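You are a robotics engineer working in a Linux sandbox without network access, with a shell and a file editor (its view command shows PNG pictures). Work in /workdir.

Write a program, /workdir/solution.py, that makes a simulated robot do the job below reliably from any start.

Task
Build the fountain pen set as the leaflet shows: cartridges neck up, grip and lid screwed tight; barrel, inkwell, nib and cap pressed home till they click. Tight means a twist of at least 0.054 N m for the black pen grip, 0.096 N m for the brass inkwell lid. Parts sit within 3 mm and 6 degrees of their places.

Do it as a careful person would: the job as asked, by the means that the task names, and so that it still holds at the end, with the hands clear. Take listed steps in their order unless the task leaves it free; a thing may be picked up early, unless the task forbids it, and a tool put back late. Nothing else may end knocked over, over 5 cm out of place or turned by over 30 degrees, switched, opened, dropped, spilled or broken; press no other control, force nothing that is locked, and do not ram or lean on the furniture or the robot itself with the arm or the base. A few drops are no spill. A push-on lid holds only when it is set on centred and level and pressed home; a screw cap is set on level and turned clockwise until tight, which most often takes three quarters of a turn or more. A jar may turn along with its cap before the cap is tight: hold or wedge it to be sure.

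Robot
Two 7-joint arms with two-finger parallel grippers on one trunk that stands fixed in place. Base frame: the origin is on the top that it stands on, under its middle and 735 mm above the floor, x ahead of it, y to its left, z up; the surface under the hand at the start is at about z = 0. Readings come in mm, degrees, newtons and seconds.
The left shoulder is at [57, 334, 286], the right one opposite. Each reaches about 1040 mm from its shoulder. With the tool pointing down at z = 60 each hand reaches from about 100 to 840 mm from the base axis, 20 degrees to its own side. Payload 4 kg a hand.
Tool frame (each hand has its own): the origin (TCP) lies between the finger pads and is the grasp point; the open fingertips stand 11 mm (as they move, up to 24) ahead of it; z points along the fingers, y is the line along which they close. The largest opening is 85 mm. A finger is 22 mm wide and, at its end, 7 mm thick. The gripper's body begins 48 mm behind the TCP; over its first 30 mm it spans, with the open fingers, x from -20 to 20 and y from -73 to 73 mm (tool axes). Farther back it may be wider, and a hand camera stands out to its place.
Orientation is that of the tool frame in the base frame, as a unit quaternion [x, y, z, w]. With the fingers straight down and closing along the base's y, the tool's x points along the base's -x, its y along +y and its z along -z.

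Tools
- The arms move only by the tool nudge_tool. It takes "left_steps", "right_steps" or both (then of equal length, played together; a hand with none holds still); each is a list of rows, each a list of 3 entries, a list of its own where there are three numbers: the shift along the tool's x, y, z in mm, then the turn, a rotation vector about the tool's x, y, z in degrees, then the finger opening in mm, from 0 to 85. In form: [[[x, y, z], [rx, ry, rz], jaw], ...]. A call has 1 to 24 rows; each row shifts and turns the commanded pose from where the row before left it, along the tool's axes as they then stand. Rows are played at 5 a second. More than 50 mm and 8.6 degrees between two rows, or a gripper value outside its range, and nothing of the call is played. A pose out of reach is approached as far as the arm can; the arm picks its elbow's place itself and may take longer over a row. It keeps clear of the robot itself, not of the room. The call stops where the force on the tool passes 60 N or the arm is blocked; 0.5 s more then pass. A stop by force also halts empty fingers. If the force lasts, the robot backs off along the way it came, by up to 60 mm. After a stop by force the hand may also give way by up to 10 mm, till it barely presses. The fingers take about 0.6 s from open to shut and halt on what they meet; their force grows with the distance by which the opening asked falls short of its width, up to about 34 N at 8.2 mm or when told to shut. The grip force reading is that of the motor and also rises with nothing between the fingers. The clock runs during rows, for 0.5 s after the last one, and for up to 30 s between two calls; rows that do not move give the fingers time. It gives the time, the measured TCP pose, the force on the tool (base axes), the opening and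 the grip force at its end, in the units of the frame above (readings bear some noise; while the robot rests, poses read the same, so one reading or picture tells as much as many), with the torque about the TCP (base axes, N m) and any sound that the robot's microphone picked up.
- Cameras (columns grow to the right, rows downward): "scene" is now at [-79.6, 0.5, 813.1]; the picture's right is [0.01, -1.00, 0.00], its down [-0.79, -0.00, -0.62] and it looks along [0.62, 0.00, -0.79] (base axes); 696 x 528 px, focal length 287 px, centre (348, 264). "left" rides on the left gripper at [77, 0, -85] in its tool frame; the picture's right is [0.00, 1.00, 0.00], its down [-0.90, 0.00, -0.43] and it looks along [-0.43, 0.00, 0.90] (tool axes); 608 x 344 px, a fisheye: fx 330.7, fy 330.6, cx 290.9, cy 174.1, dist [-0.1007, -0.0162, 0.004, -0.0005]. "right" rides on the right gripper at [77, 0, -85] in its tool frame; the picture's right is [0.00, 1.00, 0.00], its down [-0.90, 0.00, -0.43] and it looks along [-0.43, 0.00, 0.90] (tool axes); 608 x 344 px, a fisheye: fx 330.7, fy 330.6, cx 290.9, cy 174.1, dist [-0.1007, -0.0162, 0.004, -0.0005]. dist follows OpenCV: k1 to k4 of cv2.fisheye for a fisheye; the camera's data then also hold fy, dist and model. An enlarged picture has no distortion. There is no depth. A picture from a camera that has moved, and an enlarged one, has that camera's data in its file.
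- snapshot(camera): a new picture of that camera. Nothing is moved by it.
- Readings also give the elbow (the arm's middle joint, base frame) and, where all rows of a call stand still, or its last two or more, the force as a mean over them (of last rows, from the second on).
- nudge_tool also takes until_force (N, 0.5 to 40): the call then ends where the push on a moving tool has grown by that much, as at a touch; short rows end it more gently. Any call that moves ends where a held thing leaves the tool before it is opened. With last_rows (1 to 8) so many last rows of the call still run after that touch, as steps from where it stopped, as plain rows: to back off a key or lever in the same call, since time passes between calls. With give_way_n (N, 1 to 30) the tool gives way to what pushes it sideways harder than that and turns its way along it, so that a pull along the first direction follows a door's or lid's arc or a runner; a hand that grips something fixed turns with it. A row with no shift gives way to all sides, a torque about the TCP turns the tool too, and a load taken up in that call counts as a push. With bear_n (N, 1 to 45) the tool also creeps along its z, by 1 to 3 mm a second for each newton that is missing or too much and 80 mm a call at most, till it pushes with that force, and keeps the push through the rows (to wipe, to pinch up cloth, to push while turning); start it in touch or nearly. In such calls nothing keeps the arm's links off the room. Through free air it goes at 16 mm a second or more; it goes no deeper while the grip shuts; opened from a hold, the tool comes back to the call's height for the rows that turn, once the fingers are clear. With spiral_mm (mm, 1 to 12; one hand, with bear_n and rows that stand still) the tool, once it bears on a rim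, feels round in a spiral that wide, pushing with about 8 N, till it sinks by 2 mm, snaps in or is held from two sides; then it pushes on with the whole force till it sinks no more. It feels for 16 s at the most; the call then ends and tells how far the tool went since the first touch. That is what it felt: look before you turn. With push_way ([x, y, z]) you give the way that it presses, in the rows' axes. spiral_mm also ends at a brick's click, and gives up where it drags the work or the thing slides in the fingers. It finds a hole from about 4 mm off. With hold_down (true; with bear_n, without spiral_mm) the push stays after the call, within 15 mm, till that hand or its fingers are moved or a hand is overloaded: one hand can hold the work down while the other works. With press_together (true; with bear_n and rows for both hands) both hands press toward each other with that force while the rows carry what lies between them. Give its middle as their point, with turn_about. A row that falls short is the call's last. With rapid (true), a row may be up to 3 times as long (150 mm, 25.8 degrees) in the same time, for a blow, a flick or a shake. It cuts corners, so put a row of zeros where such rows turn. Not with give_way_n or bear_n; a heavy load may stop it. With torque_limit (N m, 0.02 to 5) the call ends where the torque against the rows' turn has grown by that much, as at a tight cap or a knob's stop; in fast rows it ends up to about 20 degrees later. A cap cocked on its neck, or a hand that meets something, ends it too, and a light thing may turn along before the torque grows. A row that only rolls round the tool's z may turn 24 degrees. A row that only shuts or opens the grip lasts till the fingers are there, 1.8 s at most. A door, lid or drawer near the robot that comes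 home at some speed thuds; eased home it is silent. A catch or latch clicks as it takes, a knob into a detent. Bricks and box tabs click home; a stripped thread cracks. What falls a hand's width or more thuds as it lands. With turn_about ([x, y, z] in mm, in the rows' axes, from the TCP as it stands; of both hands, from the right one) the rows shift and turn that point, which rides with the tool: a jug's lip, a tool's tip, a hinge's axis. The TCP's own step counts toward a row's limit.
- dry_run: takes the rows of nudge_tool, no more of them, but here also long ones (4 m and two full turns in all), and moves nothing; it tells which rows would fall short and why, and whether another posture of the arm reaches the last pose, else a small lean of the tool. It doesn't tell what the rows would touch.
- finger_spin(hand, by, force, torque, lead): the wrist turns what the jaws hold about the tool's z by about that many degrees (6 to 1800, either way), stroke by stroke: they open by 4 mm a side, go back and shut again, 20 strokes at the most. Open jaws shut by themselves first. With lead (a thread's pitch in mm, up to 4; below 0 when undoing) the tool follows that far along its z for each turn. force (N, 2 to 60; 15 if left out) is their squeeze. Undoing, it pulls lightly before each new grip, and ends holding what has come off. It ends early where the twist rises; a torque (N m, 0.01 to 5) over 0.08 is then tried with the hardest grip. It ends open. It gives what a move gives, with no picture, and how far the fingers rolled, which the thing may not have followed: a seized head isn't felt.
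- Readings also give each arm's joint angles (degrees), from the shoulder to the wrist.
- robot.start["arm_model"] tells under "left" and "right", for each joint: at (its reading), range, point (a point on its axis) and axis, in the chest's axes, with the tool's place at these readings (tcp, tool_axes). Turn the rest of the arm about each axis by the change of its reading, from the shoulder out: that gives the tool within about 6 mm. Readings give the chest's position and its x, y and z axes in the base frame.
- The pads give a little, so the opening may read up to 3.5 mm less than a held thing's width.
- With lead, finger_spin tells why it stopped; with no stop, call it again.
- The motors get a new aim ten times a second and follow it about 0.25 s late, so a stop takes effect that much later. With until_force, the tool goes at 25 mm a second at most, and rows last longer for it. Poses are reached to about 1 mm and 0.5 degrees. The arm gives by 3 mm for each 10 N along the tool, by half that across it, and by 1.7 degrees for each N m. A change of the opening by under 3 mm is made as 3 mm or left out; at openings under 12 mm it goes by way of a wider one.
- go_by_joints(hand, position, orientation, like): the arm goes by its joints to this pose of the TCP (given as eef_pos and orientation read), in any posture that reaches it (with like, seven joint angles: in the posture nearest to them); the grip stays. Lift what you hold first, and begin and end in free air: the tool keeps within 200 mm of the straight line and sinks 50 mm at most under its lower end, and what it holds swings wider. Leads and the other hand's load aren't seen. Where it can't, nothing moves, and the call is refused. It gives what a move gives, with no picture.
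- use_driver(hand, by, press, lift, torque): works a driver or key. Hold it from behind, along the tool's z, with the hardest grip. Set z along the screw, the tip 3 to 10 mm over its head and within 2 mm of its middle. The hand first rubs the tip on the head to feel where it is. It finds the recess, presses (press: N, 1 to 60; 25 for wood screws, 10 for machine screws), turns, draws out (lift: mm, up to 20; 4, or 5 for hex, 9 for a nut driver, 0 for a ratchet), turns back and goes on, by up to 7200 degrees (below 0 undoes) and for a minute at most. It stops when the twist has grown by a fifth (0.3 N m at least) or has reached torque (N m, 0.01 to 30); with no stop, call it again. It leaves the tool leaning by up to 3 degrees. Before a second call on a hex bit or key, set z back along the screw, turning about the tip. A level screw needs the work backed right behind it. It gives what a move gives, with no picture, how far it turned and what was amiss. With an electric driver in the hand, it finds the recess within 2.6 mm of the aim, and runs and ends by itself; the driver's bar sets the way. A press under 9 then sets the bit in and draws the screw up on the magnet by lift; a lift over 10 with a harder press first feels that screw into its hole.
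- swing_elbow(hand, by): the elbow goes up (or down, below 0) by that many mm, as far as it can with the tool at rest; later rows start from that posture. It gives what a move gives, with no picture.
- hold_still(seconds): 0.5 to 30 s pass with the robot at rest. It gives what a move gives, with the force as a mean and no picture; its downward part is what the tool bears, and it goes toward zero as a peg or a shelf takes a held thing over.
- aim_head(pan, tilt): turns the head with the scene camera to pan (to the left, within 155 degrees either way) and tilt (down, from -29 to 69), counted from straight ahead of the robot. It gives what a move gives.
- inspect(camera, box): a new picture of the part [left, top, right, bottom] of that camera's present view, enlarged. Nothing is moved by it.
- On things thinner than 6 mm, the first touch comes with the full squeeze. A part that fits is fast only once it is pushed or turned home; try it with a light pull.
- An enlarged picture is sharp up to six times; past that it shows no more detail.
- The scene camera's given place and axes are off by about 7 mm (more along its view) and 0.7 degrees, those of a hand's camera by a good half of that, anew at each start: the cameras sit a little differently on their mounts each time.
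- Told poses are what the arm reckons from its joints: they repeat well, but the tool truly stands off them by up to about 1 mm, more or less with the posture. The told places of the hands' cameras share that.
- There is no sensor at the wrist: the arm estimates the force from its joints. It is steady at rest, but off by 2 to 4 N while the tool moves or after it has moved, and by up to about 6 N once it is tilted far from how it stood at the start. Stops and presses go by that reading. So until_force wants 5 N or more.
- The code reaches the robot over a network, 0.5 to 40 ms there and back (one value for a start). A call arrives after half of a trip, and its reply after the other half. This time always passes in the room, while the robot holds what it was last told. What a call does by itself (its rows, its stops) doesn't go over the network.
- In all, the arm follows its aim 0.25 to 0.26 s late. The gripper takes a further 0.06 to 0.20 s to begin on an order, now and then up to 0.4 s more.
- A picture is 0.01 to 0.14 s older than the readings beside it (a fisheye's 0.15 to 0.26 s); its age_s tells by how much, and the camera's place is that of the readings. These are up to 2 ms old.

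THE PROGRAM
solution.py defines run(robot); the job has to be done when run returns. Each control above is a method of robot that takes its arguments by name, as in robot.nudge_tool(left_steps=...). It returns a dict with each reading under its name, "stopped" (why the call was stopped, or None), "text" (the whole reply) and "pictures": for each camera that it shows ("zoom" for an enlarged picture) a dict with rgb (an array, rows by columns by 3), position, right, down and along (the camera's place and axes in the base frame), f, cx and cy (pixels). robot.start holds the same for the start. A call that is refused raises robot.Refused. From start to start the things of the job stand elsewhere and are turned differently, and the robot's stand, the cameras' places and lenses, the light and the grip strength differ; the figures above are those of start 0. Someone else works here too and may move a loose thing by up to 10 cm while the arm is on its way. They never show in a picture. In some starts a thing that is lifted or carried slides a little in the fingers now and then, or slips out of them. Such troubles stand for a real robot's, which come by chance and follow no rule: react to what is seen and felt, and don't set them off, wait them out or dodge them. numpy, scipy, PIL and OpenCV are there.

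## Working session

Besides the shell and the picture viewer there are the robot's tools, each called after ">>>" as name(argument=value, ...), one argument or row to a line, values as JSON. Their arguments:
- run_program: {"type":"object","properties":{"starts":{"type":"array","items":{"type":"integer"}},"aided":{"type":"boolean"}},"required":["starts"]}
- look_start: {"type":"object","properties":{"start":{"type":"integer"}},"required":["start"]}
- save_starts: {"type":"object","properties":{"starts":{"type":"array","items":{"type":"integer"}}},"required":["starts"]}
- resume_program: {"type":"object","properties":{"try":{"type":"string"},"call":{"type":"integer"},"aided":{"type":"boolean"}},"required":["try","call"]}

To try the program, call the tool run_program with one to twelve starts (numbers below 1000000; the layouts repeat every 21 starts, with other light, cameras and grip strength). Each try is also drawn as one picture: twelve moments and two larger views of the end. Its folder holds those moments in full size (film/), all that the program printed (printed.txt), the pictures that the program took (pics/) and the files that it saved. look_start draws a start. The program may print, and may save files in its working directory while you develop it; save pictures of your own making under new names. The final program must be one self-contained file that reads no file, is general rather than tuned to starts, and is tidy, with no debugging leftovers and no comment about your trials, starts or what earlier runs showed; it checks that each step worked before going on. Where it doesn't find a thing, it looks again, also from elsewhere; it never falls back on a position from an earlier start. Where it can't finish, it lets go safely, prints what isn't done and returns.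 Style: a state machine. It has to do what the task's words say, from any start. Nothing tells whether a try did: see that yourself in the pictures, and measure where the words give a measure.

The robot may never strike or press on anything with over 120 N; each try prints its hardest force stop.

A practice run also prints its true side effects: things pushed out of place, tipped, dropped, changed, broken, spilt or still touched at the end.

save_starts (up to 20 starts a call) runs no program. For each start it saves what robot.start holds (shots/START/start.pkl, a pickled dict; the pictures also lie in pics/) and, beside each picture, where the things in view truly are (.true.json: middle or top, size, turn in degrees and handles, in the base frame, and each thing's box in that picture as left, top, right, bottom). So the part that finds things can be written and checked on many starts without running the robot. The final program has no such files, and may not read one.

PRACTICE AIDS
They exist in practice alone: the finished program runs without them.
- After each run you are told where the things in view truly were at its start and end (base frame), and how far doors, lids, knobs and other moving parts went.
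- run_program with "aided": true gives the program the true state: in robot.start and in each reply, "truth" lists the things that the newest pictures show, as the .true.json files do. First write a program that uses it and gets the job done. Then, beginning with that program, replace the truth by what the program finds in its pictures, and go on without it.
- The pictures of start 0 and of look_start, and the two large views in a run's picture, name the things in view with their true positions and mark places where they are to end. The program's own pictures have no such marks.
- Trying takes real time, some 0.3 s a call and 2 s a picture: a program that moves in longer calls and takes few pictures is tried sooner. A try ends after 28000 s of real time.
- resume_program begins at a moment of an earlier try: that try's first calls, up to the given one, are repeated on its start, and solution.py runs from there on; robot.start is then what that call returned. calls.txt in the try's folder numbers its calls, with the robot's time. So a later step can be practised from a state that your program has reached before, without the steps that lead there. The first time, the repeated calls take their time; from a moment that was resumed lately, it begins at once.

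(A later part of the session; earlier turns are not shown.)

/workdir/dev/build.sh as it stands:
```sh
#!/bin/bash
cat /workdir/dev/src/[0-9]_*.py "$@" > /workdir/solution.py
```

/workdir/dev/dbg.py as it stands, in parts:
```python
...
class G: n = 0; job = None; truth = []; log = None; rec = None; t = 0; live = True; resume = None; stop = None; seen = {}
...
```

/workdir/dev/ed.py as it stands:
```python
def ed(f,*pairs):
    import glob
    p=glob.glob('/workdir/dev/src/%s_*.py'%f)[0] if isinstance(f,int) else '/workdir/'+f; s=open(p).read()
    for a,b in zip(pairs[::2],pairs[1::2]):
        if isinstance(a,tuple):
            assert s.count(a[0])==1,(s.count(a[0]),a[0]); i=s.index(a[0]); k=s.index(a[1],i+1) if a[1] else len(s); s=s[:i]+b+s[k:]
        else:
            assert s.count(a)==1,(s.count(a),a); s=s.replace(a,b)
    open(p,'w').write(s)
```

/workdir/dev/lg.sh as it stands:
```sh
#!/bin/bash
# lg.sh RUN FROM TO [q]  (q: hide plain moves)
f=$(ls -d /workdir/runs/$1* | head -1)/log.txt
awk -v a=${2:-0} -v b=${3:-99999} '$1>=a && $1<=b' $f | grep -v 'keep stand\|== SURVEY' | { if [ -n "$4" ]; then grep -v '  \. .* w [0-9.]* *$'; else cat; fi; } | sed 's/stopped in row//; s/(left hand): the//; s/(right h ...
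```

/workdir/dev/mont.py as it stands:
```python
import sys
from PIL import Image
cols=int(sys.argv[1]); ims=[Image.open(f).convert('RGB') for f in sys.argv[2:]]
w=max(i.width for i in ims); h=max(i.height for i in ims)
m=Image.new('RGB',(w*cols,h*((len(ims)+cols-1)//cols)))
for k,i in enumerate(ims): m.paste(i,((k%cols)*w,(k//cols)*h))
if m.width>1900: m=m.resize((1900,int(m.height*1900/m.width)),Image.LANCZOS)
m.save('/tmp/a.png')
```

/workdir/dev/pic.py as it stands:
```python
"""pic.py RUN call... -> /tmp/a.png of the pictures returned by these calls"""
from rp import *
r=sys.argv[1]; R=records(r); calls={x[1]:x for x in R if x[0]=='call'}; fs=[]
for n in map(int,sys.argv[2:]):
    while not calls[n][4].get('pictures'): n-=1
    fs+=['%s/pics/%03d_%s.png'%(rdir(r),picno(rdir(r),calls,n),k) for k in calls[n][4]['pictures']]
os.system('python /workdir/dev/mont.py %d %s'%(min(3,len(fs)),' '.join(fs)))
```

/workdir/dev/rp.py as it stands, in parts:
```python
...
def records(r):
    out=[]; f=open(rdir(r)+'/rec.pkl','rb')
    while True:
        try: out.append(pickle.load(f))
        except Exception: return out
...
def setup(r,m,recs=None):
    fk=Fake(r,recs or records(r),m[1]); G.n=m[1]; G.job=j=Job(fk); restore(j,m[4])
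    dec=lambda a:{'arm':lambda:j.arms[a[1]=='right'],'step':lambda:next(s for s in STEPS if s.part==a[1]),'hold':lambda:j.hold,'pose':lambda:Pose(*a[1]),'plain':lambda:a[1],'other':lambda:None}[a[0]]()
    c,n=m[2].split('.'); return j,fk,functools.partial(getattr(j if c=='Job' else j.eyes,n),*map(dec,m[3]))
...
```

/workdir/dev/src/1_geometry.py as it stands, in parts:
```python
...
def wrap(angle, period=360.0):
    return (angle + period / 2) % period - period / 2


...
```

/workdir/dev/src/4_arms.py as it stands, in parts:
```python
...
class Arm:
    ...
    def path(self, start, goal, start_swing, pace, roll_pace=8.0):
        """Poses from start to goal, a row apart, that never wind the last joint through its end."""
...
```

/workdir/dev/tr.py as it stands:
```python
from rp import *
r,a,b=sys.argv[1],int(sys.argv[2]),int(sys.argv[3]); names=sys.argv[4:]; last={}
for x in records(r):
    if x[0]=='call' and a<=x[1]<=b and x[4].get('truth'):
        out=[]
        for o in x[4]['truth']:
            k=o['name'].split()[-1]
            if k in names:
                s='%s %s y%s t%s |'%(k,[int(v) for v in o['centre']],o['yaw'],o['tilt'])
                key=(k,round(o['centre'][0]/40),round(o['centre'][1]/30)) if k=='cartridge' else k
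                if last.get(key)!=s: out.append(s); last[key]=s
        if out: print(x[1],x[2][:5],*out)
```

```bash
cd /workdir/dev && export OMP_NUM_THREADS=1 && n=$(grep "closed to 0" ../runs/048_start0/log.txt | awk '{print $1}'); echo $n; ./lg.sh 048_start0 $((n-12)) $((n+14)) | cut -c1-200; python tr.py 048_start0 $((n-15)) $((n+14)) lid; python ok.py 048_start0
```

```text
286
 274 472 r 3 [245.3 252. 93.1] F [ 0.8 -1.3 -0.1] w 50.4 
 274 472 == CHECK inkwell
 275 473 r 3 [244.3 246.8 102.4] F [ 1.3 -0.8 -1.1] w 30.4 
 277 474 host off stand [ 0. 0. -0.] [0. 0. 0.]
 277 474 seated inkwell 0.83 proud -0.7 err [-2.1 1.6 -0.7] tilt 1/0 yaw -92.6/177.0
 278 480 r 24 [ 248.9 -468.8 272.7] F [ 0.4 -1.6 -2.7] w 30.4 
 279 483 r 8 [ 250.2 -740.5 301.9] F [ 0.6 -0.5 0. ] w 30.4 
 281 483 == PICK lid
 281 483 plan pick right at [ 367.4 -332.6 36. ] swing -0 lean 0 cost 1.1 open 48
 282 488 r 14 [ 369.4 -332.3 77.4] F [-0.4 -2.5 -1.1] w 48.4 
 284 489 keep lid 0.81 [ 367.9 -331.3 9.1] err [-0.1 1.7 -0.4] tilt 0/0 yaw 0.0/-166.0
 284 489 plan pick right at [ 367.9 -331.3 36. ] swing -1 lean 0 cost 0.7 open 48
 285 493 r 9 {'uf': 12.0} [ 369. -331.7 36.2] F [-1.7 -0.6 -1.6] w 48.4 
 286 494 r 3 [ 368.9 -331.7 36.1] F [-1.7 -0.6 -1.6] w 0.0 
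 286 494 !! SETBACK the fingers closed to 0 mm instead of 32
 286 494 == RECOVER lid
 287 495 r 3 [ 368.9 -331.7 36.1] F [-1.7 -0.5 -1.6] w 0.0 
 288 498 r 4 {'uf': 25} [ 368.7 -331.8 81.2] F [ 0.4 -0.7 -0.3] w 0.0 
 289 502 r 14 [ 250.1 -738.9 300.9] F [-0.9 -1.2 0.2] w 0.0 
 292 502 keep lid 0.00 [ 368.6 -326.9 9.1] err [91.6 -5.9 -0.4] tilt 0/0 yaw 0.0/-173.0
 292 502 keep lid 0.80 [ 276.2 -319.9 9.1] err [-0.8 1.1 -0.4] tilt 0/0 yaw 0.0/-173.0
 292 502 == PICK lid
 292 502 plan pick right at [ 279.5 -319.9 37.4] swing -3 lean 8 cost 2.0 open 48
 293 508 r 14 [ 281.4 -321.4 76.5] F [ 0.9 -1.3 -0.9] w 48.4 
 295 509 keep lid 0.84 [ 277. -319.9 9.1] err [-0. 1.1 -0.4] tilt 0/0 yaw 0.0/-173.0
 295 509 plan pick right at [ 280.2 -319.9 37.4] swing -3 lean 8 cost 1.5 open 48
 296 512 r 9 {'uf': 12.0} [ 281. -320.5 37.3] F [0.7 0.6 0.8] w 48.4 
 297 513 r 3 [ 281. -320.4 37.1] F [0.6 0. 1.1] w 32.3 
 298 514 r 2 [ 280.9 -320.5 47.1] F [ 2. -0.3 0.7] w 32.3 
 299 516 r 7 [ 280.5 -320.9 77.8] F [-0.3 -2.1 -0.9] w 32.3 
 299 516 == INSERT lid
 300 521 r 24 [242.9 251.2 105.8] F [-0.6 -0.1 -0.9] w 32.3 
271 nudge lid [368, -333, 16] y-166.0 t0 |
285 nudge lid [277, -321, 16] y-173.0 t0 |
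298 nudge lid [277, -321, 25] y-173.0 t0 |
299 nudge lid [277, -322, 56] y-173.0 t0 |
300 nudge lid [245, 247, 84] y-71.0 t0 |
048_start0 totals [1071.0, 721.0] {'pop': 1, 'snap': 5} Fmax 28 stand moved 0 |
```

```bash
cd /workdir/dev && export OMP_NUM_THREADS=1 && cat > griptot.py <<'EOF'
"""griptot.py RUNPREFIX: grip total after each phase"""
from rp import *
for r in sorted(sum((glob.glob('/workdir/runs/%s*'%a) for a in sys.argv[1:]),[])):
    if not os.path.exists(r+'/rec.pkl'): continue
    R=records(r)
    ms=[x for x in R if x[0]=='mark' and x[2]=='Job.screw' and x[4]['steps'][0]=='grip']
    if not ms: continue
    n=ms[0][1]; tot=0; l=None; out=[]; state=''; lastp=None
    for x in R:
        if x[0]=='mark' and x[2].startswith('Job.'): state=x[2][4:]+' '+(x[4]['steps'][0] if x[4]['steps'] else '')
        if x[0]=='call' and n-3<=x[1]:
            T={o['name'].split()[-1]:o for o in x[4].get('truth') or []}
            if 'grip' in T and 'barrel' in T:
                rel=T['grip']['yaw']-T['barrel']['yaw']
                if l is not None: tot+=(l-rel+30)%360-30
                l=rel
            if x[2]=='finger_spin': out.append('spin(%s)->%d'%(x[4].get('fingers rolled'),tot)); lastp=tot
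            elif lastp is not None and abs(tot-lastp)>=2: out.append('%s@%d->%d'%(state,x[1],tot)); lastp=tot
    print(os.path.basename(r),*out,'end',tot)
EOF
python griptot.py 048_start0 047 046 045 044
```

```text
044_start21 spin(22.0)->1076 spin(2.0)->1079 end 1078.0
044_start22 spin(22.0)->1078 spin(1.0)->1081 end 1081.0
044_start24 spin(22.0)->1072 spin(1.0)->1076 end 1076.0
044_start25 spin(22.0)->1071 spin(2.0)->1072 end 1073.0
044_start27 spin(22.0)->1075 spin(2.0)->1080 end 1080.0
044_start28 spin(32.0)->1075 spin(2.0)->1080 end 1080.0
044_start30 spin(22.0)->1075 spin(2.0)->1078 end 1078.0
044_start40 spin(32.0)->1077 spin(1.0)->1079 end 1079.0
045_start22 spin(22.0)->1077 spin(2.0)->1080 end 1080.0
045_start23 spin(22.0)->1074 spin(2.0)->1079 end 1079.0
045_start26 spin(22.0)->1074 spin(2.0)->1079 end 1079.0
045_start31 spin(32.0)->1073 spin(2.0)->1076 end 1077.0
045_start32 spin(32.0)->1076 spin(2.0)->1080 end 1080.0
045_start34 spin(42.0)->1077 spin(1.0)->1079 end 1079.0
045_start35 spin(32.0)->1076 spin(2.0)->1079 end 1079.0
046_start15 spin(22.0)->1073 spin(2.0)->1077 end 1077.0
046_start16 spin(22.0)->1073 spin(1.0)->1078 end 1077.0
046_start17 spin(22.0)->1073 spin(2.0)->1079 end 1079.0
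046_start18 spin(22.0)->1074 spin(2.0)->1077 end 1077.0
046_start33 spin(32.0)->1075 spin(1.0)->1080 end 1079.0
046_start46 spin(12.0)->1072 spin(2.0)->1075 end 1075.0
046_start50 spin(42.0)->1093 spin(2.0)->1098 end 1098.0
046_start54 spin(42.0)->1077 spin(2.0)->1079 end 1079.0
047_start42 spin(22.0)->1073 spin(2.0)->1077 end 1077.0
047_start44 spin(32.0)->1078 spin(2.0)->1079 end 1079.0
047_start45 spin(32.0)->1076 spin(1.0)->1078 end 1078.0
047_start48 spin(31.0)->1075 spin(2.0)->1079 end 1079.0
047_start49 spin(22.0)->1074 spin(2.0)->1077 end 1077.0
047_start50 spin(22.0)->1073 spin(2.0)->1076 end 1076.0
047_start51 spin(22.0)->1076 spin(2.0)->1079 end 1079.0
047_start61 spin(32.0)->1076 spin(2.0)->1080 end 1080.0
048_start0 spin(22.0)->1068 spin(2.0)->1071 end 1071.0
```

```bash
cd /workdir/dev && export OMP_NUM_THREADS=1 && n=$(grep "== SCREW grip" ../runs/048_start0/log.txt | awk '{print $1}'); echo $n; ./lg.sh 048_start0 $((n-9)) $((n+10)) | cut -c1-170; python tr.py 048_start0 $((n-9)) $((n+52)) grip barrel | cut -c1-130
```

```text
138
 129 201 r 5 [350.2 -43.7 170.3] F [-2.6 -2.6 -0.2] w 30.4 
 130 206 r 21 [ 248.2 -739.2 300.4] F [-0.8 -1.2 0.9] w 30.4 
 131 208 . go_by r 0 [ 250.3 -740.1 300.7] F [ 0.8 -1.6 1.5] w 30.4 
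 131 208 == INSERT grip
 132 211 l 12 [244. 189.1 174.3] F [ 0.8 -0.5 0.2] w 11.7 
 134 212 in_hand grip 0.75 moved [ 0.5 -0.2 0. ] [ 0.1 0.4 -0. ] err [1.6 0. 1.3] tilt 0/1 yaw 57.0/-124.0 
 134 212 host off stand [0.3 0.5 0. ] [-0.2 0.3 0.1]
 135 214 l 3 {'uf': 12.0} [244.6 187.4 160.6] F [-0.5 0. -0.6] w 11.7 
 136 217 l 11 {'uf': 7.0} [244.5 187.2 141.4] F [0. 0.9 0.9] w 11.7 11 TOUCH 
 136 217 feel_in True foot 89.2
 137 218 l 3 [244.5 187.2 141.4] F [-0.2 1. 0.3] w 20.0 
 138 220 l 3 [244.3 187.5 174.1] F [ 2.6 -0.8 -0.2] w 20.0 
 138 220 == SCREW grip
 138 220 plan strokes 150.0 left at [244.2 188.1 137.1] swing 80 lean 0 cost 7.3 open 22
 139 222 l 10 [244.2 188.7 172.4] F [ 2.2 0.9 -0.6] w 24.0 
 141 223 host off stand [-0.4 0.4 0. ] [ 0.2 0.3 -0.2]
 141 223 seated grip 0.75 proud 4.1 err [0.4 0.7 1.6] tilt 0/0 yaw -93.2/-124.0
 142 226 l 7 {'uf': 12.0} [243.9 188.6 140.3] F [ 1. 0.1 -1.6] w 20.9 
 143 227 l 3 [243.9 188.5 140.4] F [ 1. 0. -1.6] w 12.1 
 144 230 l 10 [244.1 188.2 140. ] F [-0.3 3.3 3.2] w 12.1 
 145 231 l 3 [244.1 188.1 138.7] F [0.2 2.8 1.1] w 21.1 
 146 234 l 8 [244.5 189.6 139.7] F [-0.8 -0.2 2. ] w 21.1 
 147 235 l 3 [244.5 189.4 139.9] F [-1. -0.5 2.2] w 12.1 
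 148 238 l 10 [244.5 189. 139.5] F [-1. -0.3 2.3] w 12.1 
129 nudge barrel [244, 188, 66] y-93.0 t0 | grip [350, 23, 128] y-90.0 t48 |
132 nudge grip [244, 190, 147] y-124.0 t1 |
133 hold_ grip [243, 189, 147] y-124.0 t1 |
135 nudge grip [244, 188, 134] y-124.0 t1 |
136 nudge grip [244, 188, 114] y-124.0 t0 |
143 nudge barrel [243, 188, 66] y-93.0 t0 | grip [243, 188, 114] y-124.0 t0 |
144 nudge barrel [244, 188, 66] y-93.0 t1 | grip [244, 189, 114] y87.0 t1 |
145 nudge grip [244, 189, 114] y86.0 t1 |
148 nudge barrel [244, 189, 66] y-93.0 t1 | grip [245, 190, 114] y-64.0 t1 |
149 nudge grip [244, 189, 114] y-64.0 t1 |
152 nudge barrel [244, 188, 66] y-93.0 t1 | grip [244, 189, 113] y145.0 t1 |
153 nudge grip [244, 189, 113] y146.0 t1 |
155 nudge barrel [243, 188, 66] y-93.0 t1 | grip [243, 189, 113] y145.0 t1 |
156 nudge barrel [244, 188, 66] y-93.0 t1 | grip [245, 189, 113] y-5.0 t1 |
159 nudge grip [244, 189, 113] y-5.0 t1 |
160 nudge barrel [244, 188, 66] y-94.0 t0 | grip [244, 188, 113] y-155.0 t0 |
163 nudge barrel [243, 188, 66] y-94.0 t0 |
164 nudge barrel [244, 188, 66] y-94.0 t1 | grip [244, 189, 112] y55.0 t1 |
167 nudge grip [244, 189, 112] y54.0 t1 |
168 nudge grip [244, 189, 112] y-86.0 t1 |
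171 finge barrel [243, 189, 66] y-94.0 t1 | grip [243, 189, 112] y-113.0 t1 |
172 finge barrel [243, 188, 66] y-94.0 t1 | grip [243, 189, 112] y-116.0 t1 |
```

```bash
cd /workdir/dev && export OMP_NUM_THREADS=1 && python - <<'EOF'
from ed import ed
ed(8,'tells whether the twist twice rose to more than is asked for.','tells whether the twist thrice rose to more than is asked for.',
 'for by in (angle, 25))','for by in (angle, 25, 25))')
EOF
echo "G.stop = lambda job, name: name == 'pick' and job.step.part == 'nib'" > /tmp/stop.py; ./build.sh dbg.py /tmp/stop.py
```

```text
(no output)
```

>>> run_program(
  starts=[0,25,46,52,53,55,56,57],
  aided=true,
)

```text
start 0: the program ran to its end; ended at 343 s after 185 calls; force stops 0; side effects: none; picture: runs/049_start0/film.png
truly, at the start (base frame, mm): green marble stand middle [243.0, 188.0, 33.0], turned -93.0 degrees; ink cartridge middle [223.0, -162.0, 46.0], turned -91.0 degrees; ink cartridge middle [222.0, -207.0, 46.0], turned -91.0 degrees; ink cartridge middle [221.0, -252.0, 46.0], turned -91.0 degrees; six-sided pen barrel middle [368.0, 62.0, 44.0], turned -91.0 degrees; black pen grip middle [407.0, -123.0, 16.0], turned -137.0 degrees; gold pen nib middle [371.0, 172.0, 30.0], turned -91.0 degrees; peach pen cap middle [280.0, 328.0, 17.0], turned -146.0 degrees; blue inkwell middle [275.0, -131.0, 29.0], turned 139.0 degrees; brass inkwell lid middle [368.0, -333.0, 16.0], turned -166.0 degrees; pen set leaflet middle [578.0, -19.0, 133.0], turned -90.0 degrees; cream craft board middle [297.0, -6.0, 12.0], turned -91.0 degrees
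truly, at the end (base frame, mm): green marble stand middle [244.0, 188.0, 33.0], turned -93.0 degrees; ink cartridge middle [245.0, 189.0, 78.0], turned -94.0 degrees; ink cartridge middle [222.0, -207.0, 46.0], turned -91.0 degrees; ink cartridge middle [221.0, -252.0, 46.0], turned -91.0 degrees; six-sided pen barrel middle [244.0, 189.0, 66.0], turned -94.0 degrees; black pen grip middle [245.0, 189.0, 112.0], turned -120.0 degrees; gold pen nib middle [371.0, 172.0, 30.0], turned -91.0 degrees; peach pen cap middle [275.0, 325.0, 17.0], turned -146.0 degrees; blue inkwell middle [275.0, -131.0, 29.0], turned 139.0 degrees; brass inkwell lid middle [368.0, -333.0, 16.0], turned -166.0 degrees; orange t-shirt middle [211.0, 587.0, 38.0], its own corners (two of the hem, then the upper outer ends) [[138.0, 587.0, 1.0], [210.0, 601.0, 1.0], [264.0, 494.0, 1.0], [162.0, 672.0, 1.0]], the middle of its top edge [290.0, 578.0, 7.0], 19% lying open
The barrel is in place.
The cartridge 1 is in place.
The grip is in place.
dev stop

start 25: the program ran to its end; ended at 355 s after 185 calls; force stops 0; side effects: none; picture: runs/049_start25/film.png
truly, at the start (base frame, mm): green marble stand middle [239.0, 84.0, 33.0], turned 6.0 degrees; ink cartridge middle [235.0, -107.0, 46.0], turned -90.0 degrees; ink cartridge middle [235.0, -152.0, 46.0], turned -90.0 degrees; ink cartridge middle [235.0, -197.0, 46.0], turned -90.0 degrees; six-sided pen barrel middle [375.0, 120.0, 44.0], turned -90.0 degrees; black pen grip middle [446.0, -19.0, 16.0], turned 175.0 degrees; gold pen nib middle [375.0, 230.0, 30.0], turned -90.0 degrees; peach pen cap middle [240.0, 176.0, 17.0], turned -135.0 degrees; blue inkwell middle [287.0, 203.0, 29.0], turned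 -178.0 degrees; brass inkwell lid middle [406.0, -250.0, 16.0], turned 57.0 degrees; pen set leaflet middle [572.0, 34.0, 133.0], turned -90.0 degrees; cream craft board middle [305.0, 50.0, 12.0], turned -90.0 degrees
truly, at the end (base frame, mm): green marble stand middle [239.0, 84.0, 33.0], turned 6.0 degrees; ink cartridge middle [239.0, 84.0, 77.0], turned -89.0 degrees; ink cartridge middle [235.0, -152.0, 46.0], turned -90.0 degrees; ink cartridge middle [235.0, -197.0, 46.0], turned -90.0 degrees; six-sided pen barrel middle [239.0, 84.0, 66.0], turned -179.0 degrees; black pen grip middle [239.0, 84.0, 112.0], turned -166.0 degrees; gold pen nib middle [375.0, 230.0, 30.0], turned -90.0 degrees; peach pen cap middle [240.0, 176.0, 17.0], turned -135.0 degrees; blue inkwell middle [287.0, 203.0, 29.0], turned -179.0 degrees; brass inkwell lid middle [406.0, -250.0, 16.0], turned 57.0 degrees; orange t-shirt middle [211.0, 637.0, 38.0], its own corners (two of the hem, then the upper outer ends) [[137.0, 637.0, 1.0], [210.0, 651.0, 1.0], [264.0, 544.0, 1.0], [161.0, 722.0, 1.0]], the middle of its top edge [290.0, 628.0, 7.0], 19% lying open
The barrel is in place.
The cartridge 1 is in place.
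The grip is in place.
dev stop

start 46: the program ran to its end; ended at 357 s after 181 calls; force stops 0; side effects: none; picture: runs/049_start46/film.png
truly, at the start (base frame, mm): green marble stand middle [239.0, 84.0, 33.0], turned 6.0 degrees; ink cartridge middle [235.0, -107.0, 46.0], turned -90.0 degrees; ink cartridge middle [235.0, -152.0, 46.0], turned -90.0 degrees; ink cartridge middle [235.0, -197.0, 46.0], turned -90.0 degrees; six-sided pen barrel middle [375.0, 120.0, 44.0], turned -90.0 degrees; black pen grip middle [445.0, -19.0, 16.0], turned 175.0 degrees; gold pen nib middle [375.0, 230.0, 30.0], turned -90.0 degrees; peach pen cap middle [240.0, 176.0, 17.0], turned -135.0 degrees; blue inkwell middle [287.0, 203.0, 29.0], turned -179.0 degrees; brass inkwell lid middle [406.0, -250.0, 16.0], turned 57.0 degrees; pen set leaflet middle [572.0, 33.0, 133.0], turned -90.0 degrees; cream craft board middle [305.0, 50.0, 12.0], turned -90.0 degrees; orange t-shirt middle [211.0, 637.0, 38.0], its own corners (two of the hem, then the upper outer ends) [[138.0, 637.0, 1.0], [210.0, 651.0, 1.0], [264.0, 544.0, 1.0], [162.0, 722.0, 1.0]], the middle of its top edge [290.0, 628.0, 7.0], 19% lying open
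truly, at the end (base frame, mm): green marble stand middle [239.0, 84.0, 33.0], turned 6.0 degrees; ink cartridge middle [239.0, 84.0, 78.0], turned -85.0 degrees; ink cartridge middle [235.0, -152.0, 46.0], turned -90.0 degrees; ink cartridge middle [235.0, -197.0, 46.0], turned -90.0 degrees; six-sided pen barrel middle [239.0, 84.0, 66.0], turned -174.0 degrees; black pen grip middle [239.0, 84.0, 112.0], turned -140.0 degrees; gold pen nib middle [375.0, 230.0, 30.0], turned -90.0 degrees; peach pen cap middle [240.0, 176.0, 17.0], turned -135.0 degrees; blue inkwell middle [287.0, 203.0, 29.0], turned -179.0 degrees; brass inkwell lid middle [406.0, -250.0, 16.0], turned 57.0 degrees; orange t-shirt middle [211.0, 637.0, 38.0], its own corners (two of the hem, then the upper outer ends) [[138.0, 637.0, 1.0], [210.0, 651.0, 1.0], [264.0, 544.0, 1.0], [162.0, 722.0, 1.0]], the middle of its top edge [290.0, 628.0, 7.0], 19% lying open
The barrel is in place.
The cartridge 1 is in place.
The grip is in place.
dev stop

start 52: the program ran to its end; ended at 349 s after 184 calls; force stops 0; side effects: none; picture: runs/049_start52/film.png
truly, at the start (base frame, mm): green marble stand middle [323.0, 279.0, 33.0], turned 167.0 degrees; ink cartridge middle [235.0, -207.0, 46.0], turned -90.0 degrees; ink cartridge middle [235.0, -252.0, 46.0], turned -90.0 degrees; ink cartridge middle [235.0, -297.0, 46.0], turned -90.0 degrees; six-sided pen barrel middle [375.0, 20.0, 44.0], turned -90.0 degrees; black pen grip middle [443.0, -122.0, 16.0], turned -78.0 degrees; gold pen nib middle [375.0, 130.0, 30.0], turned -90.0 degrees; peach pen cap middle [360.0, 173.0, 17.0], turned -52.0 degrees; blue inkwell middle [395.0, -234.0, 29.0], turned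 98.0 degrees; brass inkwell lid middle [236.0, -354.0, 16.0], turned 165.0 degrees; pen set leaflet middle [575.0, -45.0, 133.0], turned -88.0 degrees; cream craft board middle [305.0, -50.0, 12.0], turned -90.0 degrees; orange t-shirt middle [211.0, 537.0, 38.0], its own corners (two of the hem, then the upper outer ends) [[138.0, 537.0, 1.0], [210.0, 551.0, 1.0], [264.0, 444.0, 1.0], [162.0, 622.0, 1.0]], the middle of its top edge [290.0, 528.0, 7.0], 19% lying open
truly, at the end (base frame, mm): green marble stand middle [323.0, 280.0, 33.0], turned 168.0 degrees; ink cartridge middle [323.0, 280.0, 78.0], turned -90.0 degrees; ink cartridge middle [235.0, -252.0, 46.0], turned -90.0 degrees; ink cartridge middle [235.0, -297.0, 46.0], turned -90.0 degrees; six-sided pen barrel middle [323.0, 280.0, 66.0], turned -75.0 degrees; black pen grip middle [323.0, 280.0, 112.0], turned -60.0 degrees; gold pen nib middle [375.0, 130.0, 30.0], turned -90.0 degrees; peach pen cap middle [360.0, 173.0, 17.0], turned -52.0 degrees; blue inkwell middle [395.0, -234.0, 29.0], turned 98.0 degrees; brass inkwell lid middle [236.0, -354.0, 16.0], turned 165.0 degrees; orange t-shirt middle [211.0, 537.0, 38.0], its own corners (two of the hem, then the upper outer ends) [[138.0, 537.0, 1.0], [210.0, 551.0, 1.0], [264.0, 444.0, 1.0], [162.0, 622.0, 1.0]], the middle of its top edge [290.0, 528.0, 7.0], 19% lying open
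The barrel is in place.
The cartridge 1 is in place.
EXAMINE: the grip is nowhere in sight
The grip is in place.
dev stop

start 53: the program ran to its end; ended at 413 s after 215 calls; force stops 0; side effects: none; picture: runs/049_start53/film.png
truly, at the start (base frame, mm): green marble stand middle [310.0, 187.0, 33.0], turned -165.0 degrees; ink cartridge middle [285.0, -257.0, 46.0], turned -90.0 degrees; ink cartridge middle [285.0, -302.0, 46.0], turned -90.0 degrees; ink cartridge middle [285.0, -347.0, 46.0], turned -90.0 degrees; six-sided pen barrel middle [425.0, -30.0, 44.0], turned -90.0 degrees; black pen grip middle [338.0, -215.0, 16.0], turned -132.0 degrees; gold pen nib middle [425.0, 80.0, 30.0], turned -90.0 degrees; peach pen cap middle [496.0, 151.0, 17.0], turned -160.0 degrees; blue inkwell middle [415.0, -169.0, 29.0], turned 128.0 degrees; brass inkwell lid middle [487.0, -326.0, 16.0], turned -28.0 degrees; pen set leaflet middle [622.0, -100.0, 133.0], turned -90.0 degrees; cream craft board middle [355.0, -100.0, 12.0], turned -90.0 degrees; orange t-shirt middle [261.0, 487.0, 38.0], its own corners (two of the hem, then the upper outer ends) [[188.0, 487.0, 1.0], [260.0, 501.0, 1.0], [314.0, 394.0, 1.0], [212.0, 572.0, 1.0]], the middle of its top edge [340.0, 478.0, 7.0], 19% lying open
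truly, at the end (base frame, mm): green marble stand middle [310.0, 187.0, 33.0], turned -165.0 degrees; ink cartridge middle [310.0, 188.0, 78.0], turned -93.0 degrees; ink cartridge middle [285.0, -302.0, 46.0], turned -90.0 degrees; ink cartridge middle [285.0, -347.0, 46.0], turned -90.0 degrees; six-sided pen barrel middle [310.0, 188.0, 66.0], turned -46.0 degrees; black pen grip middle [310.0, 188.0, 112.0], turned 154.0 degrees; peach pen cap middle [496.0, 151.0, 17.0], turned -160.0 degrees; blue inkwell middle [415.0, -169.0, 29.0], turned 128.0 degrees; brass inkwell lid middle [487.0, -326.0, 16.0], turned -28.0 degrees; orange t-shirt middle [261.0, 487.0, 38.0], its own corners (two of the hem, then the upper outer ends) [[188.0, 487.0, 1.0], [260.0, 501.0, 1.0], [314.0, 394.0, 1.0], [212.0, 572.0, 1.0]], the middle of its top edge [340.0, 478.0, 7.0], 19% lying open
The barrel is in place.
INSERT: the cartridge 1 slipped out of the fingers
The cartridge 1 is in place.
The grip is in place.
dev stop

start 55: the program ran to its end; ended at 332 s after 175 calls; force stops 0; side effects: none; picture: runs/049_start55/film.png
truly, at the start (base frame, mm): green marble stand middle [243.0, 7.0, 33.0], turned -116.0 degrees; ink cartridge middle [220.0, -182.0, 46.0], turned -91.0 degrees; ink cartridge middle [219.0, -227.0, 46.0], turned -91.0 degrees; ink cartridge middle [218.0, -272.0, 46.0], turned -91.0 degrees; six-sided pen barrel middle [364.0, 42.0, 44.0], turned -91.0 degrees; black pen grip middle [377.0, -176.0, 16.0], turned 1.0 degrees; gold pen nib middle [367.0, 152.0, 30.0], turned -91.0 degrees; peach pen cap middle [393.0, 286.0, 17.0], turned 5.0 degrees; blue inkwell middle [285.0, -205.0, 29.0], turned 19.0 degrees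; brass inkwell lid middle [392.0, -344.0, 16.0], turned -7.0 degrees; pen set leaflet middle [569.0, -4.0, 133.0], turned -91.0 degrees; cream craft board middle [293.0, -27.0, 12.0], turned -91.0 degrees
truly, at the end (base frame, mm): green marble stand middle [243.0, 7.0, 33.0], turned -116.0 degrees; ink cartridge middle [243.0, 7.0, 78.0], turned -88.0 degrees; ink cartridge middle [219.0, -227.0, 46.0], turned -91.0 degrees; ink cartridge middle [219.0, -272.0, 46.0], turned -91.0 degrees; six-sided pen barrel middle [243.0, 7.0, 66.0], turned -178.0 degrees; black pen grip middle [243.0, 7.0, 112.0], turned -146.0 degrees; gold pen nib middle [367.0, 152.0, 30.0], turned -91.0 degrees; peach pen cap middle [399.0, 287.0, 17.0], turned 5.0 degrees; blue inkwell middle [285.0, -205.0, 29.0], turned 19.0 degrees; brass inkwell lid middle [392.0, -344.0, 16.0], turned -7.0 degrees; orange t-shirt middle [211.0, 537.0, 38.0], its own corners (two of the hem, then the upper outer ends) [[138.0, 537.0, 1.0], [210.0, 551.0, 1.0], [264.0, 444.0, 1.0], [162.0, 622.0, 1.0]], the middle of its top edge [290.0, 528.0, 7.0], 19% lying open
The barrel is in place.
The cartridge 1 is in place.
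The grip is in place.
dev stop

start 56: the program ran to its end; ended at 365 s after 193 calls; force stops 0; side effects: none; picture: runs/049_start56/film.png
truly, at the start (base frame, mm): green marble stand middle [421.0, 252.0, 33.0], turned 124.0 degrees; ink cartridge middle [282.0, -233.0, 46.0], turned -90.0 degrees; ink cartridge middle [282.0, -278.0, 46.0], turned -90.0 degrees; ink cartridge middle [282.0, -323.0, 46.0], turned -90.0 degrees; six-sided pen barrel middle [422.0, -6.0, 44.0], turned -90.0 degrees; black pen grip middle [343.0, 105.0, 16.0], turned -20.0 degrees; gold pen nib middle [422.0, 104.0, 30.0], turned -90.0 degrees; peach pen cap middle [296.0, 227.0, 17.0], turned 3.0 degrees; blue inkwell middle [338.0, -178.0, 29.0], turned -11.0 degrees; brass inkwell lid middle [297.0, -366.0, 16.0], turned -1.0 degrees; pen set leaflet middle [628.0, -90.0, 133.0], turned -90.0 degrees; cream craft board middle [352.0, -76.0, 12.0], turned -90.0 degrees; orange t-shirt middle [261.0, 537.0, 38.0], its own corners (two of the hem, then the upper outer ends) [[188.0, 537.0, 1.0], [260.0, 551.0, 1.0], [314.0, 444.0, 1.0], [212.0, 622.0, 1.0]], the middle of its top edge [340.0, 528.0, 7.0], 19% lying open
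truly, at the end (base frame, mm): green marble stand middle [422.0, 252.0, 33.0], turned 124.0 degrees; ink cartridge middle [422.0, 252.0, 77.0], turned -89.0 degrees; ink cartridge middle [282.0, -278.0, 46.0], turned -90.0 degrees; ink cartridge middle [282.0, -323.0, 46.0], turned -90.0 degrees; six-sided pen barrel middle [422.0, 252.0, 66.0], turned -118.0 degrees; black pen grip middle [422.0, 252.0, 112.0], turned -98.0 degrees; gold pen nib middle [423.0, 104.0, 30.0], turned -90.0 degrees; peach pen cap middle [296.0, 227.0, 17.0], turned 3.0 degrees; blue inkwell middle [338.0, -178.0, 29.0], turned -11.0 degrees; brass inkwell lid middle [297.0, -366.0, 16.0], turned -1.0 degrees; orange t-shirt middle [261.0, 537.0, 38.0], its own corners (two of the hem, then the upper outer ends) [[188.0, 537.0, 1.0], [260.0, 551.0, 1.0], [314.0, 444.0, 1.0], [212.0, 622.0, 1.0]], the middle of its top edge [340.0, 528.0, 7.0], 19% lying open
INSERT: the barrel slipped out of the fingers
The barrel is in place.
The cartridge 1 is in place.
The grip is in place.
dev stop

start 57: the program ran to its end; ended at 328 s after 173 calls; force stops 0; side effects: none; picture: runs/049_start57/film.png
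truly, at the start (base frame, mm): green marble stand middle [309.0, 86.0, 33.0], turned -135.0 degrees; ink cartridge middle [285.0, -157.0, 46.0], turned -90.0 degrees; ink cartridge middle [285.0, -202.0, 46.0], turned -90.0 degrees; ink cartridge middle [285.0, -247.0, 46.0], turned -90.0 degrees; six-sided pen barrel middle [425.0, 70.0, 44.0], turned -90.0 degrees; black pen grip middle [442.0, 7.0, 16.0], turned 111.0 degrees; gold pen nib middle [425.0, 180.0, 30.0], turned -90.0 degrees; peach pen cap middle [426.0, 312.0, 17.0], turned 89.0 degrees; blue inkwell middle [432.0, -98.0, 29.0], turned 47.0 degrees; brass inkwell lid middle [365.0, -280.0, 16.0], turned 2.0 degrees; pen set leaflet middle [627.0, -30.0, 133.0], turned -89.0 degrees; cream craft board middle [355.0, 0.0, 12.0], turned -90.0 degrees
truly, at the end (base frame, mm): green marble stand middle [310.0, 86.0, 33.0], turned -135.0 degrees; ink cartridge middle [310.0, 86.0, 77.0], turned -92.0 degrees; ink cartridge middle [285.0, -202.0, 46.0], turned -90.0 degrees; ink cartridge middle [285.0, -247.0, 46.0], turned -90.0 degrees; six-sided pen barrel middle [310.0, 86.0, 66.0], turned -135.0 degrees; black pen grip middle [310.0, 86.0, 112.0], turned -130.0 degrees; peach pen cap middle [426.0, 312.0, 17.0], turned 89.0 degrees; blue inkwell middle [432.0, -98.0, 29.0], turned 47.0 degrees; brass inkwell lid middle [365.0, -280.0, 16.0], turned 2.0 degrees; orange t-shirt middle [261.0, 587.0, 38.0], its own corners (two of the hem, then the upper outer ends) [[188.0, 587.0, 1.0], [260.0, 601.0, 1.0], [314.0, 494.0, 1.0], [212.0, 672.0, 1.0]], the middle of its top edge [340.0, 578.0, 7.0], 19% lying open
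The barrel is in place.
The cartridge 1 is in place.
The grip is in place.
dev stop
```

```bash
cd /workdir/dev && export OMP_NUM_THREADS=1 && python griptot.py 049; for r in ../runs/049_*; do echo $(basename $r) $(grep barrel_turn $r/log.txt | awk '{print $4, $NF}' | tr '\n' ';'); done; grep -l "crack" ../runs/049_*/log.txt
```

```text
049_start0 spin(22.0)->1072 spin(2.0)->1076 spin(2.0)->1078 end 1078.0
049_start25 spin(32.0)->1077 spin(1.0)->1079 spin(1.0)->1079 end 1079.0
049_start46 spin(13.0)->1072 spin(2.0)->1076 spin(1.0)->1077 end 1077.0
049_start52 spin(22.0)->1079 spin(2.0)->1080 spin(1.0)->1080 end 1080.0
049_start53 spin(22.0)->1069 spin(2.0)->1072 spin(1.0)->1075 end 1075.0
049_start55 spin(12.0)->1075 spin(2.0)->1078 spin(1.0)->1079 end 1079.0
049_start56 spin(42.0)->1076 spin(2.0)->1078 spin(1.0)->1078 end 1078.0
049_start57 spin(22.0)->1072 spin(2.0)->1073 spin(2.0)->1075 end 1075.0
049_start0 -0.8 -93.9/-94.0;
049_start25 1.0 6.9/-179.0;
049_start46 -0.3 5.8/-174.0;
049_start52 -1.8 166.0/-75.0;
049_start53 0.7 -164.8/-46.0;
049_start55 -1.8 -118.0/-178.0;
049_start56 -2.4 121.5/-118.0;
049_start57 0.0 -135.3/-135.0;
```

```bash
cd /workdir/dev && export OMP_NUM_THREADS=1 && n=$(grep "nowhere in sight" ../runs/049_start52/log.txt | awk '{print $1}'); echo $n; ./lg.sh 049_start52 $((n-16)) $((n+14)) q | cut -c1-200; python tr.py 049_start52 $((n-25)) $((n+14)) grip
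```

```text
100
 87 138 press True goal 138.2 idle 0.8
 89 140 == CHECK cartridge 1
 92 142 host off stand [-0.1 -0.2 0. ] [0.5 0.1 0.4]
 92 142 seated cartridge 1 0.71 proud 0.8 err [-0. -0. 1.3] tilt 1/1 yaw 168.2/-87.0
 97 153 == PICK grip
 97 153 plan pick right at [ 439.6 -106. 34.3] swing 72 lean 0 cost 4.0 open 28
 100 161 keep grip 0.33 [ 457.1 -104.3 18.1] err [ 53.4 -68.4 -1.2] tilt 101/94 yaw -85.8/-152.0
 100 161 == EXAMINE grip
 100 161 !! SETBACK the grip is nowhere in sight
 100 161 == RECOVER grip
 105 171 keep grip 0.67 [397.5 -35.2 16.9] err [-0.5 1.8 -0.3] tilt 94/94 yaw -66.3/-152.0
 105 171 == PICK grip
 105 171 plan pick right at [398.7 -37.9 34.3] swing 73 lean 0 cost 4.0 open 28
 109 182 keep grip 0.83 [397.3 -36.4 16.9] err [-0.7 0.6 -0.3] tilt 94/94 yaw -66.4/-152.0
 109 182 plan pick right at [398.5 -39.1 34.3] swing 73 lean 0 cost 3.4 open 28
 113 191 == HAND_OVER grip
 113 191 plan pass [350. 0. 130.] left at [350. 42.2 145.4] swing 13 lean 47 cost 3.0 open 28
75 nudge grip [443, -122, 16] y-78.0 t94 |
98 nudge grip [405, -53, 16] y-152.0 t94 |
111 nudge grip [405, -53, 16] y-153.0 t94 |
112 nudge grip [405, -53, 27] y-153.0 t94 |
113 nudge grip [404, -53, 57] y-153.0 t94 |
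114 nudge grip [351, 7, 107] y8.0 t72 |
```

```bash
cd /workdir/dev && export OMP_NUM_THREADS=1; cat rp.py; cat seat2_t.py; n=$(grep barrel_turn ../runs/049_start25/log.txt | awk '{print $1}'); ./lg.sh 049_start25 $((n-12)) $((n+2)) | cut -c1-190;  python tr.py 049_start25 $((n-40)) $((n+6)) barrel stand; python pic.py 049_start25 $n
```

```text
"""offline replay helpers"""
from lib import *
import os,json
exec(compile(open('/workdir/dev/dbg.py').read(),'/workdir/dev/dbg.py','exec'))
class Stop(Exception): pass
def rdir(r): return sorted(glob.glob('/workdir/runs/%s*'%r))[0] if not str(r).startswith('/') else r
def records(r):
    out=[]; f=open(rdir(r)+'/rec.pkl','rb')
    while True:
        try: out.append(pickle.load(f))
        except Exception: return out
class Fake:
    class Refused(Exception): pass
    def __init__(s,r,recs,n):
        s.dir=rdir(r); s.calls={x[1]:x for x in recs if x[0]=='call'}; s.n=n; k=n
        while k not in s.calls or 'left_eef_pos' not in s.calls[k][4]: k=k-1 if k>0 else 0
        s.start=dict(s.calls[k][4],pictures={}); s.shots=[]
        for k in sorted(s.calls):
            if k<=n and s.calls[k][4].get('truth'): G.truth=s.calls[k][4]['truth']
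    def __getattr__(s,c):
        def f(**a):
            s.n+=1
            if s.n not in s.calls or s.calls[s.n][2]!=c: raise Stop('%d: wanted %s'%(s.n,c))
            r=dict(s.calls[s.n][4]); r['pictures']={k:dict(v,rgb=cv2.imread('%s/pics/%03d_%s.png'%(s.dir,picno(s.dir,s.calls,s.n),k))[...,::-1].copy()) for k,v in r['pictures'].items()}
            s.shots+=list(r['pictures'].values()); return r
        return f
def picno(d,calls,n):
    nums=sorted({int(os.path.basename(f)[:-4].split('_')[0]) for f in glob.glob(d+'/pics/*.png')}-{0}); have=[k for k in sorted(calls) if k and calls[k][4].get('pictures')]
    return nums[len(nums)-len(have)+have.index(n)]
def marks(r,name=None): return [x for x in records(r) if x[0]=='mark' and (name is None or x[2].endswith('.'+name))]
def setup(r,m,recs=None):
    fk=Fake(r,recs or records(r),m[1]); G.n=m[1]; G.job=j=Job(fk); restore(j,m[4])
    dec=lambda a:{'arm':lambda:j.arms[a[1]=='right'],'step':lambda:next(s for s in STEPS if s.part==a[1]),'hold':lambda:j.hold,'pose':lambda:Pose(*a[1]),'plain':lambda:a[1],'other':lambda:None}[a[0]]()
    c,n=m[2].split('.'); return j,fk,functools.partial(getattr(j if c=='Job' else j.eyes,n),*map(dec,m[3]))
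def replay(r,name,n):
    m=[x for x in marks(r,name) if x[1]>=n][0]; j,fk,f=setup(r,m)
    try: res=f()
    except (Stop,Setback) as e: res=e
    return j,fk,res
def resume(r,name,n,extra=''):
    m=[x for x in marks(r) if x[2]=='Job.'+name and x[1]>=n][0]
    open('/tmp/res.py','w').write('G.resume=%r\n%s\n'%(base64.b64encode(pickle.dumps((name,m[4]))),extra))
    os.system('/workdir/dev/build.sh /workdir/dev/dbg.py /tmp/res.py'); print('resume at call',m[1])
if __name__=='__main__':
    if sys.argv[1]=='resume': resume(sys.argv[2],sys.argv[3],int(sys.argv[4]),*sys.argv[5:])
    else: print(replay(sys.argv[1],sys.argv[2],int(sys.argv[3]))[2])
"""cached seated cases: collect, or run [parts]"""
from rp import *
G.log=open('/dev/null','w')
def T(name,pose):
    k=name.split()[0]; c=[o for o in G.truth if o['name'].split()[-1]==k]; m=middle_of(kind_of(name).shape,pose); return min(c,key=lambda o:np.linalg.norm(m-o['centre']))
def cases(runs,parts):
    for r in runs:
        R=records(r)
        for m in [x for x in R if x[0]=='mark' and x[2]=='Eyes.seated' and any(x[3][1][1].startswith(p) for p in parts)]:
            j,fk,f=setup(r,m,R); st=f.args[1]; b=j.world.stand@j.world.built[st.part]
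            try: p=f()
            except Setback as e: p=None
            d=fk.shots[-1]; a=f.args[0]; pic=Picture(d,a.tool@j.eyes.mounts[a.name],j.eyes.tones[a.name]); q=p or b
            yield r[-2:]+':%d'%m[1],j,st,p,q,d,pic.screened(j.world.things([st.part]),q.origin,100),T(st.part,b)
RUNS=['044_start%d'%k for k in (21,22,24,25,27,28,30,40)]
if __name__=='__main__':
    rows={}; ims=[]
    for tag,j,st,p,q,d,pic,o in cases(RUNS,sys.argv[1:] or ['']):
        tz=o['foot_top_z'][0]-9
        rows.setdefault((st.part[:9]+('1' if st.part[-1]=='1' else ''),bool(tz>st.home+2)),[]).append('%s(%.2f)'%('NONE' if p is None else '%.1f'%(j.world.built[st.part].origin[2]-tz),G.score))
        im=draw(d,pic,[(kind_of(st.part).shape,q)],300); cv2.putText(im,tag,(3,14),0,.5,(255,0,0)); ims.append(im)
    for k,v in rows.items(): print(k,*v)
    ims=ims[:20]; ims+=[ims[0]*0]*(-len(ims)%5); cv2.imwrite('/tmp/a.png',np.vstack([np.hstack(ims[i:i+5]) for i in range(0,len(ims),5)])[...,::-1])
 167 299 r 3 [239.5 84.6 136.7] F [-0.2 0.3 -1.3] w 21.3 
 168 302 r 8 [240.3 84.9 137.6] F [ 0. 0.1 -1.9] w 21.3 
 169 314 . finge r 0 {'force': 25, 'torque': 0.078, 'by': 75.0} [240.2 84.3 136.8] F [-1.9 -2.3 -1.3] w 19.3 the twist at the wrist rose to the torque asked for 
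 170 326 . finge r 0 {'force': 25, 'torque': 0.078, 'by': 25} [239.8 84.4 136.8] F [-0.2 0. -1.6] w 19.3 the twist at the wrist rose to the torque asked for 
 171 337 . finge r 0 {'force': 25, 'torque': 0.078, 'by': 25} [239.5 84.1 136.7] F [ 0.7 -0.2 -1.9] w 19.3 the twist at the wrist rose to the torque asked for 
 172 338 r 3 [239.4 84.2 136.7] F [ 0.7 -0.2 -1.9] w 22.1 
 173 339 r 3 [239.5 84.2 136.7] F [ 0.6 -0.2 -1.9] w 22.1 
 174 340 r 3 [239.1 84.1 172.5] F [-1.6 -0.8 -0.5] w 22.1 
 174 340 == SQUARE grip
 175 342 r 5 [238.6 84.5 171.7] F [-0.2 -0.7 -0.6] w 25.2 
 177 343 host off stand [0.1 1.2 0. ] [ 0.2 -0. 0. ]
 177 343 seated grip 0.80 proud 2.6 err [0.7 2.2 2.1] tilt 1/0 yaw 6.0/-166.0
 179 345 host off stand [-0. -0.7 0. ] [ 1.8 -0.4 0.5]
 179 345 barrel_turn 1.0 err [1. 1.2 0. ] tilt 0/0 yaw 6.9/-179.0
 179 345 == CHECK grip
 180 347 r 1 [239.5 86.4 172. ] F [-0.7 -1.4 -1.3] w 30.0 
139 inspe stand [239, 84, 33] y6.0 t0 | barrel [239, 84, 66] y-174.0 t0 |
142 nudge barrel [239, 84, 66] y-174.0 t1 |
146 nudge barrel [240, 84, 66] y-174.0 t1 |
149 nudge barrel [239, 84, 66] y-174.0 t0 |
150 nudge barrel [239, 84, 66] y-174.0 t2 |
154 nudge barrel [240, 84, 66] y-175.0 t1 |
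157 nudge barrel [240, 84, 66] y-174.0 t1 |
158 nudge barrel [239, 84, 66] y-175.0 t1 |
162 nudge barrel [240, 84, 66] y-175.0 t1 |
166 nudge barrel [239, 84, 66] y-175.0 t0 |
169 finge barrel [239, 84, 66] y-175.0 t1 |
170 finge barrel [239, 84, 66] y-177.0 t1 |
171 finge barrel [239, 84, 66] y-179.0 t0 |
```

View /tmp/a.png

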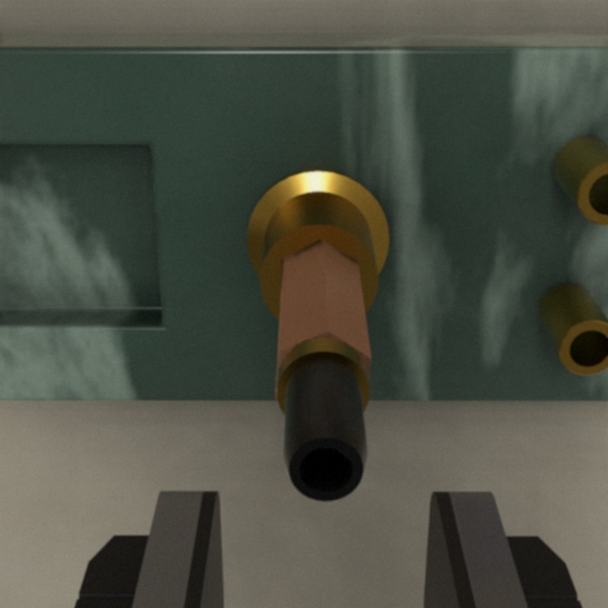

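```bash
cd /workdir/dev && export OMP_NUM_THREADS=1 && cat > bt_data.py <<'EOF'
from rp import *
G.log=open('/dev/null','w')
out=[]
for r in sorted(sum((glob.glob('/workdir/runs/%s*'%a) for a in ('044','045','046','047','048','049')),[])):
    R=records(r)
    for m in [x for x in R if x[0]=='mark' and x[2]=='Eyes.barrel_turn']:
        j,fk,f=setup(r,m,R); a,st=f.args
        try: t=f()
        except Exception as e: print(r,e); continue
        d=fk.shots[-1]; T={o['name'].split()[-1]:o for o in G.truth}
        true=wrap(T['barrel']['yaw']-T['stand']['yaw'],60)
        out.append(dict(tag=r[-11:].strip('/_s')+':%d'%m[1],r=r,m=m,true=true,was=t))
        print('%s %.0f/%.1f'%(out[-1]['tag'],true,t),end=' | ')
pickle.dump(out,open('bt.pkl','wb'))
EOF
time python bt_data.py
```

```text
044_start21:174 -3/-1.8 | 044_start22:178 -3/-3.0 | 044_start22:185 2/1.7 | 044_start24:178 0/1.0 | 044_start25:180 -1/-1.0 | 044_start27:160 -1/-1.2 | 044_start28:166 -5/-4.3 | 044_start28:173 1/1.6 | 044_start30:185 -1/-0.4 | 044_start40:185 0/0.3 | 045_start22:170 -3/-3.4 | 045_start22:177 2/1.4 | 045_start23:171 -1/-2.0 | 045_start26:183 -1/-0.7 | 045_start31:159 -1/-0.7 | 045_start32:176 -2/-1.6 | 045_start34:162 -4/-2.6 | 045_start34:169 1/0.7 | 045_start35:166 -3/-2.9 | 045_start35:173 2/2.1 | 046_start15:166 -2/-2.4 | 046_start16:169 -1/-1.7 | 046_start17:168 -2/-1.1 | 046_start18:172 -1/-0.8 | 046_start33:167 0/-0.6 | 046_start46:159 0/-0.2 | 046_start50:147 -3/-2.8 | 046_start50:154 2/1.9 | 046_start54:151 -2/-0.6 | 047_start42:175 -2/-1.0 | 047_start44:160 -3/-2.7 | 047_start44:167 1/1.7 | 047_start45:161 -1/-0.9 | 047_start48:165 0/0.9 | 047_start49:163 0/-0.0 | 047_start50:153 -1/-1.0 | 047_start51:190 0/0.6 | 047_start61:210 -4/-3.0 | 047_start61:217 1/1.8 | 048_start0:178 -1/-1.4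 | 048_start5:228 -1/-0.9 | 049_start0:176 -1/-0.8 | 049_start25:177 -5/1.0 | 049_start46:172 0/-0.3 | 049_start52:175 -3/-1.8 | 049_start53:205 -1/0.7 | 049_start55:166 -2/-1.8 | 049_start56:184 -2/-2.4 | 049_start57:164 0/0.0 | 
real	0m36.988s
user	0m35.051s
sys	0m1.369s
```

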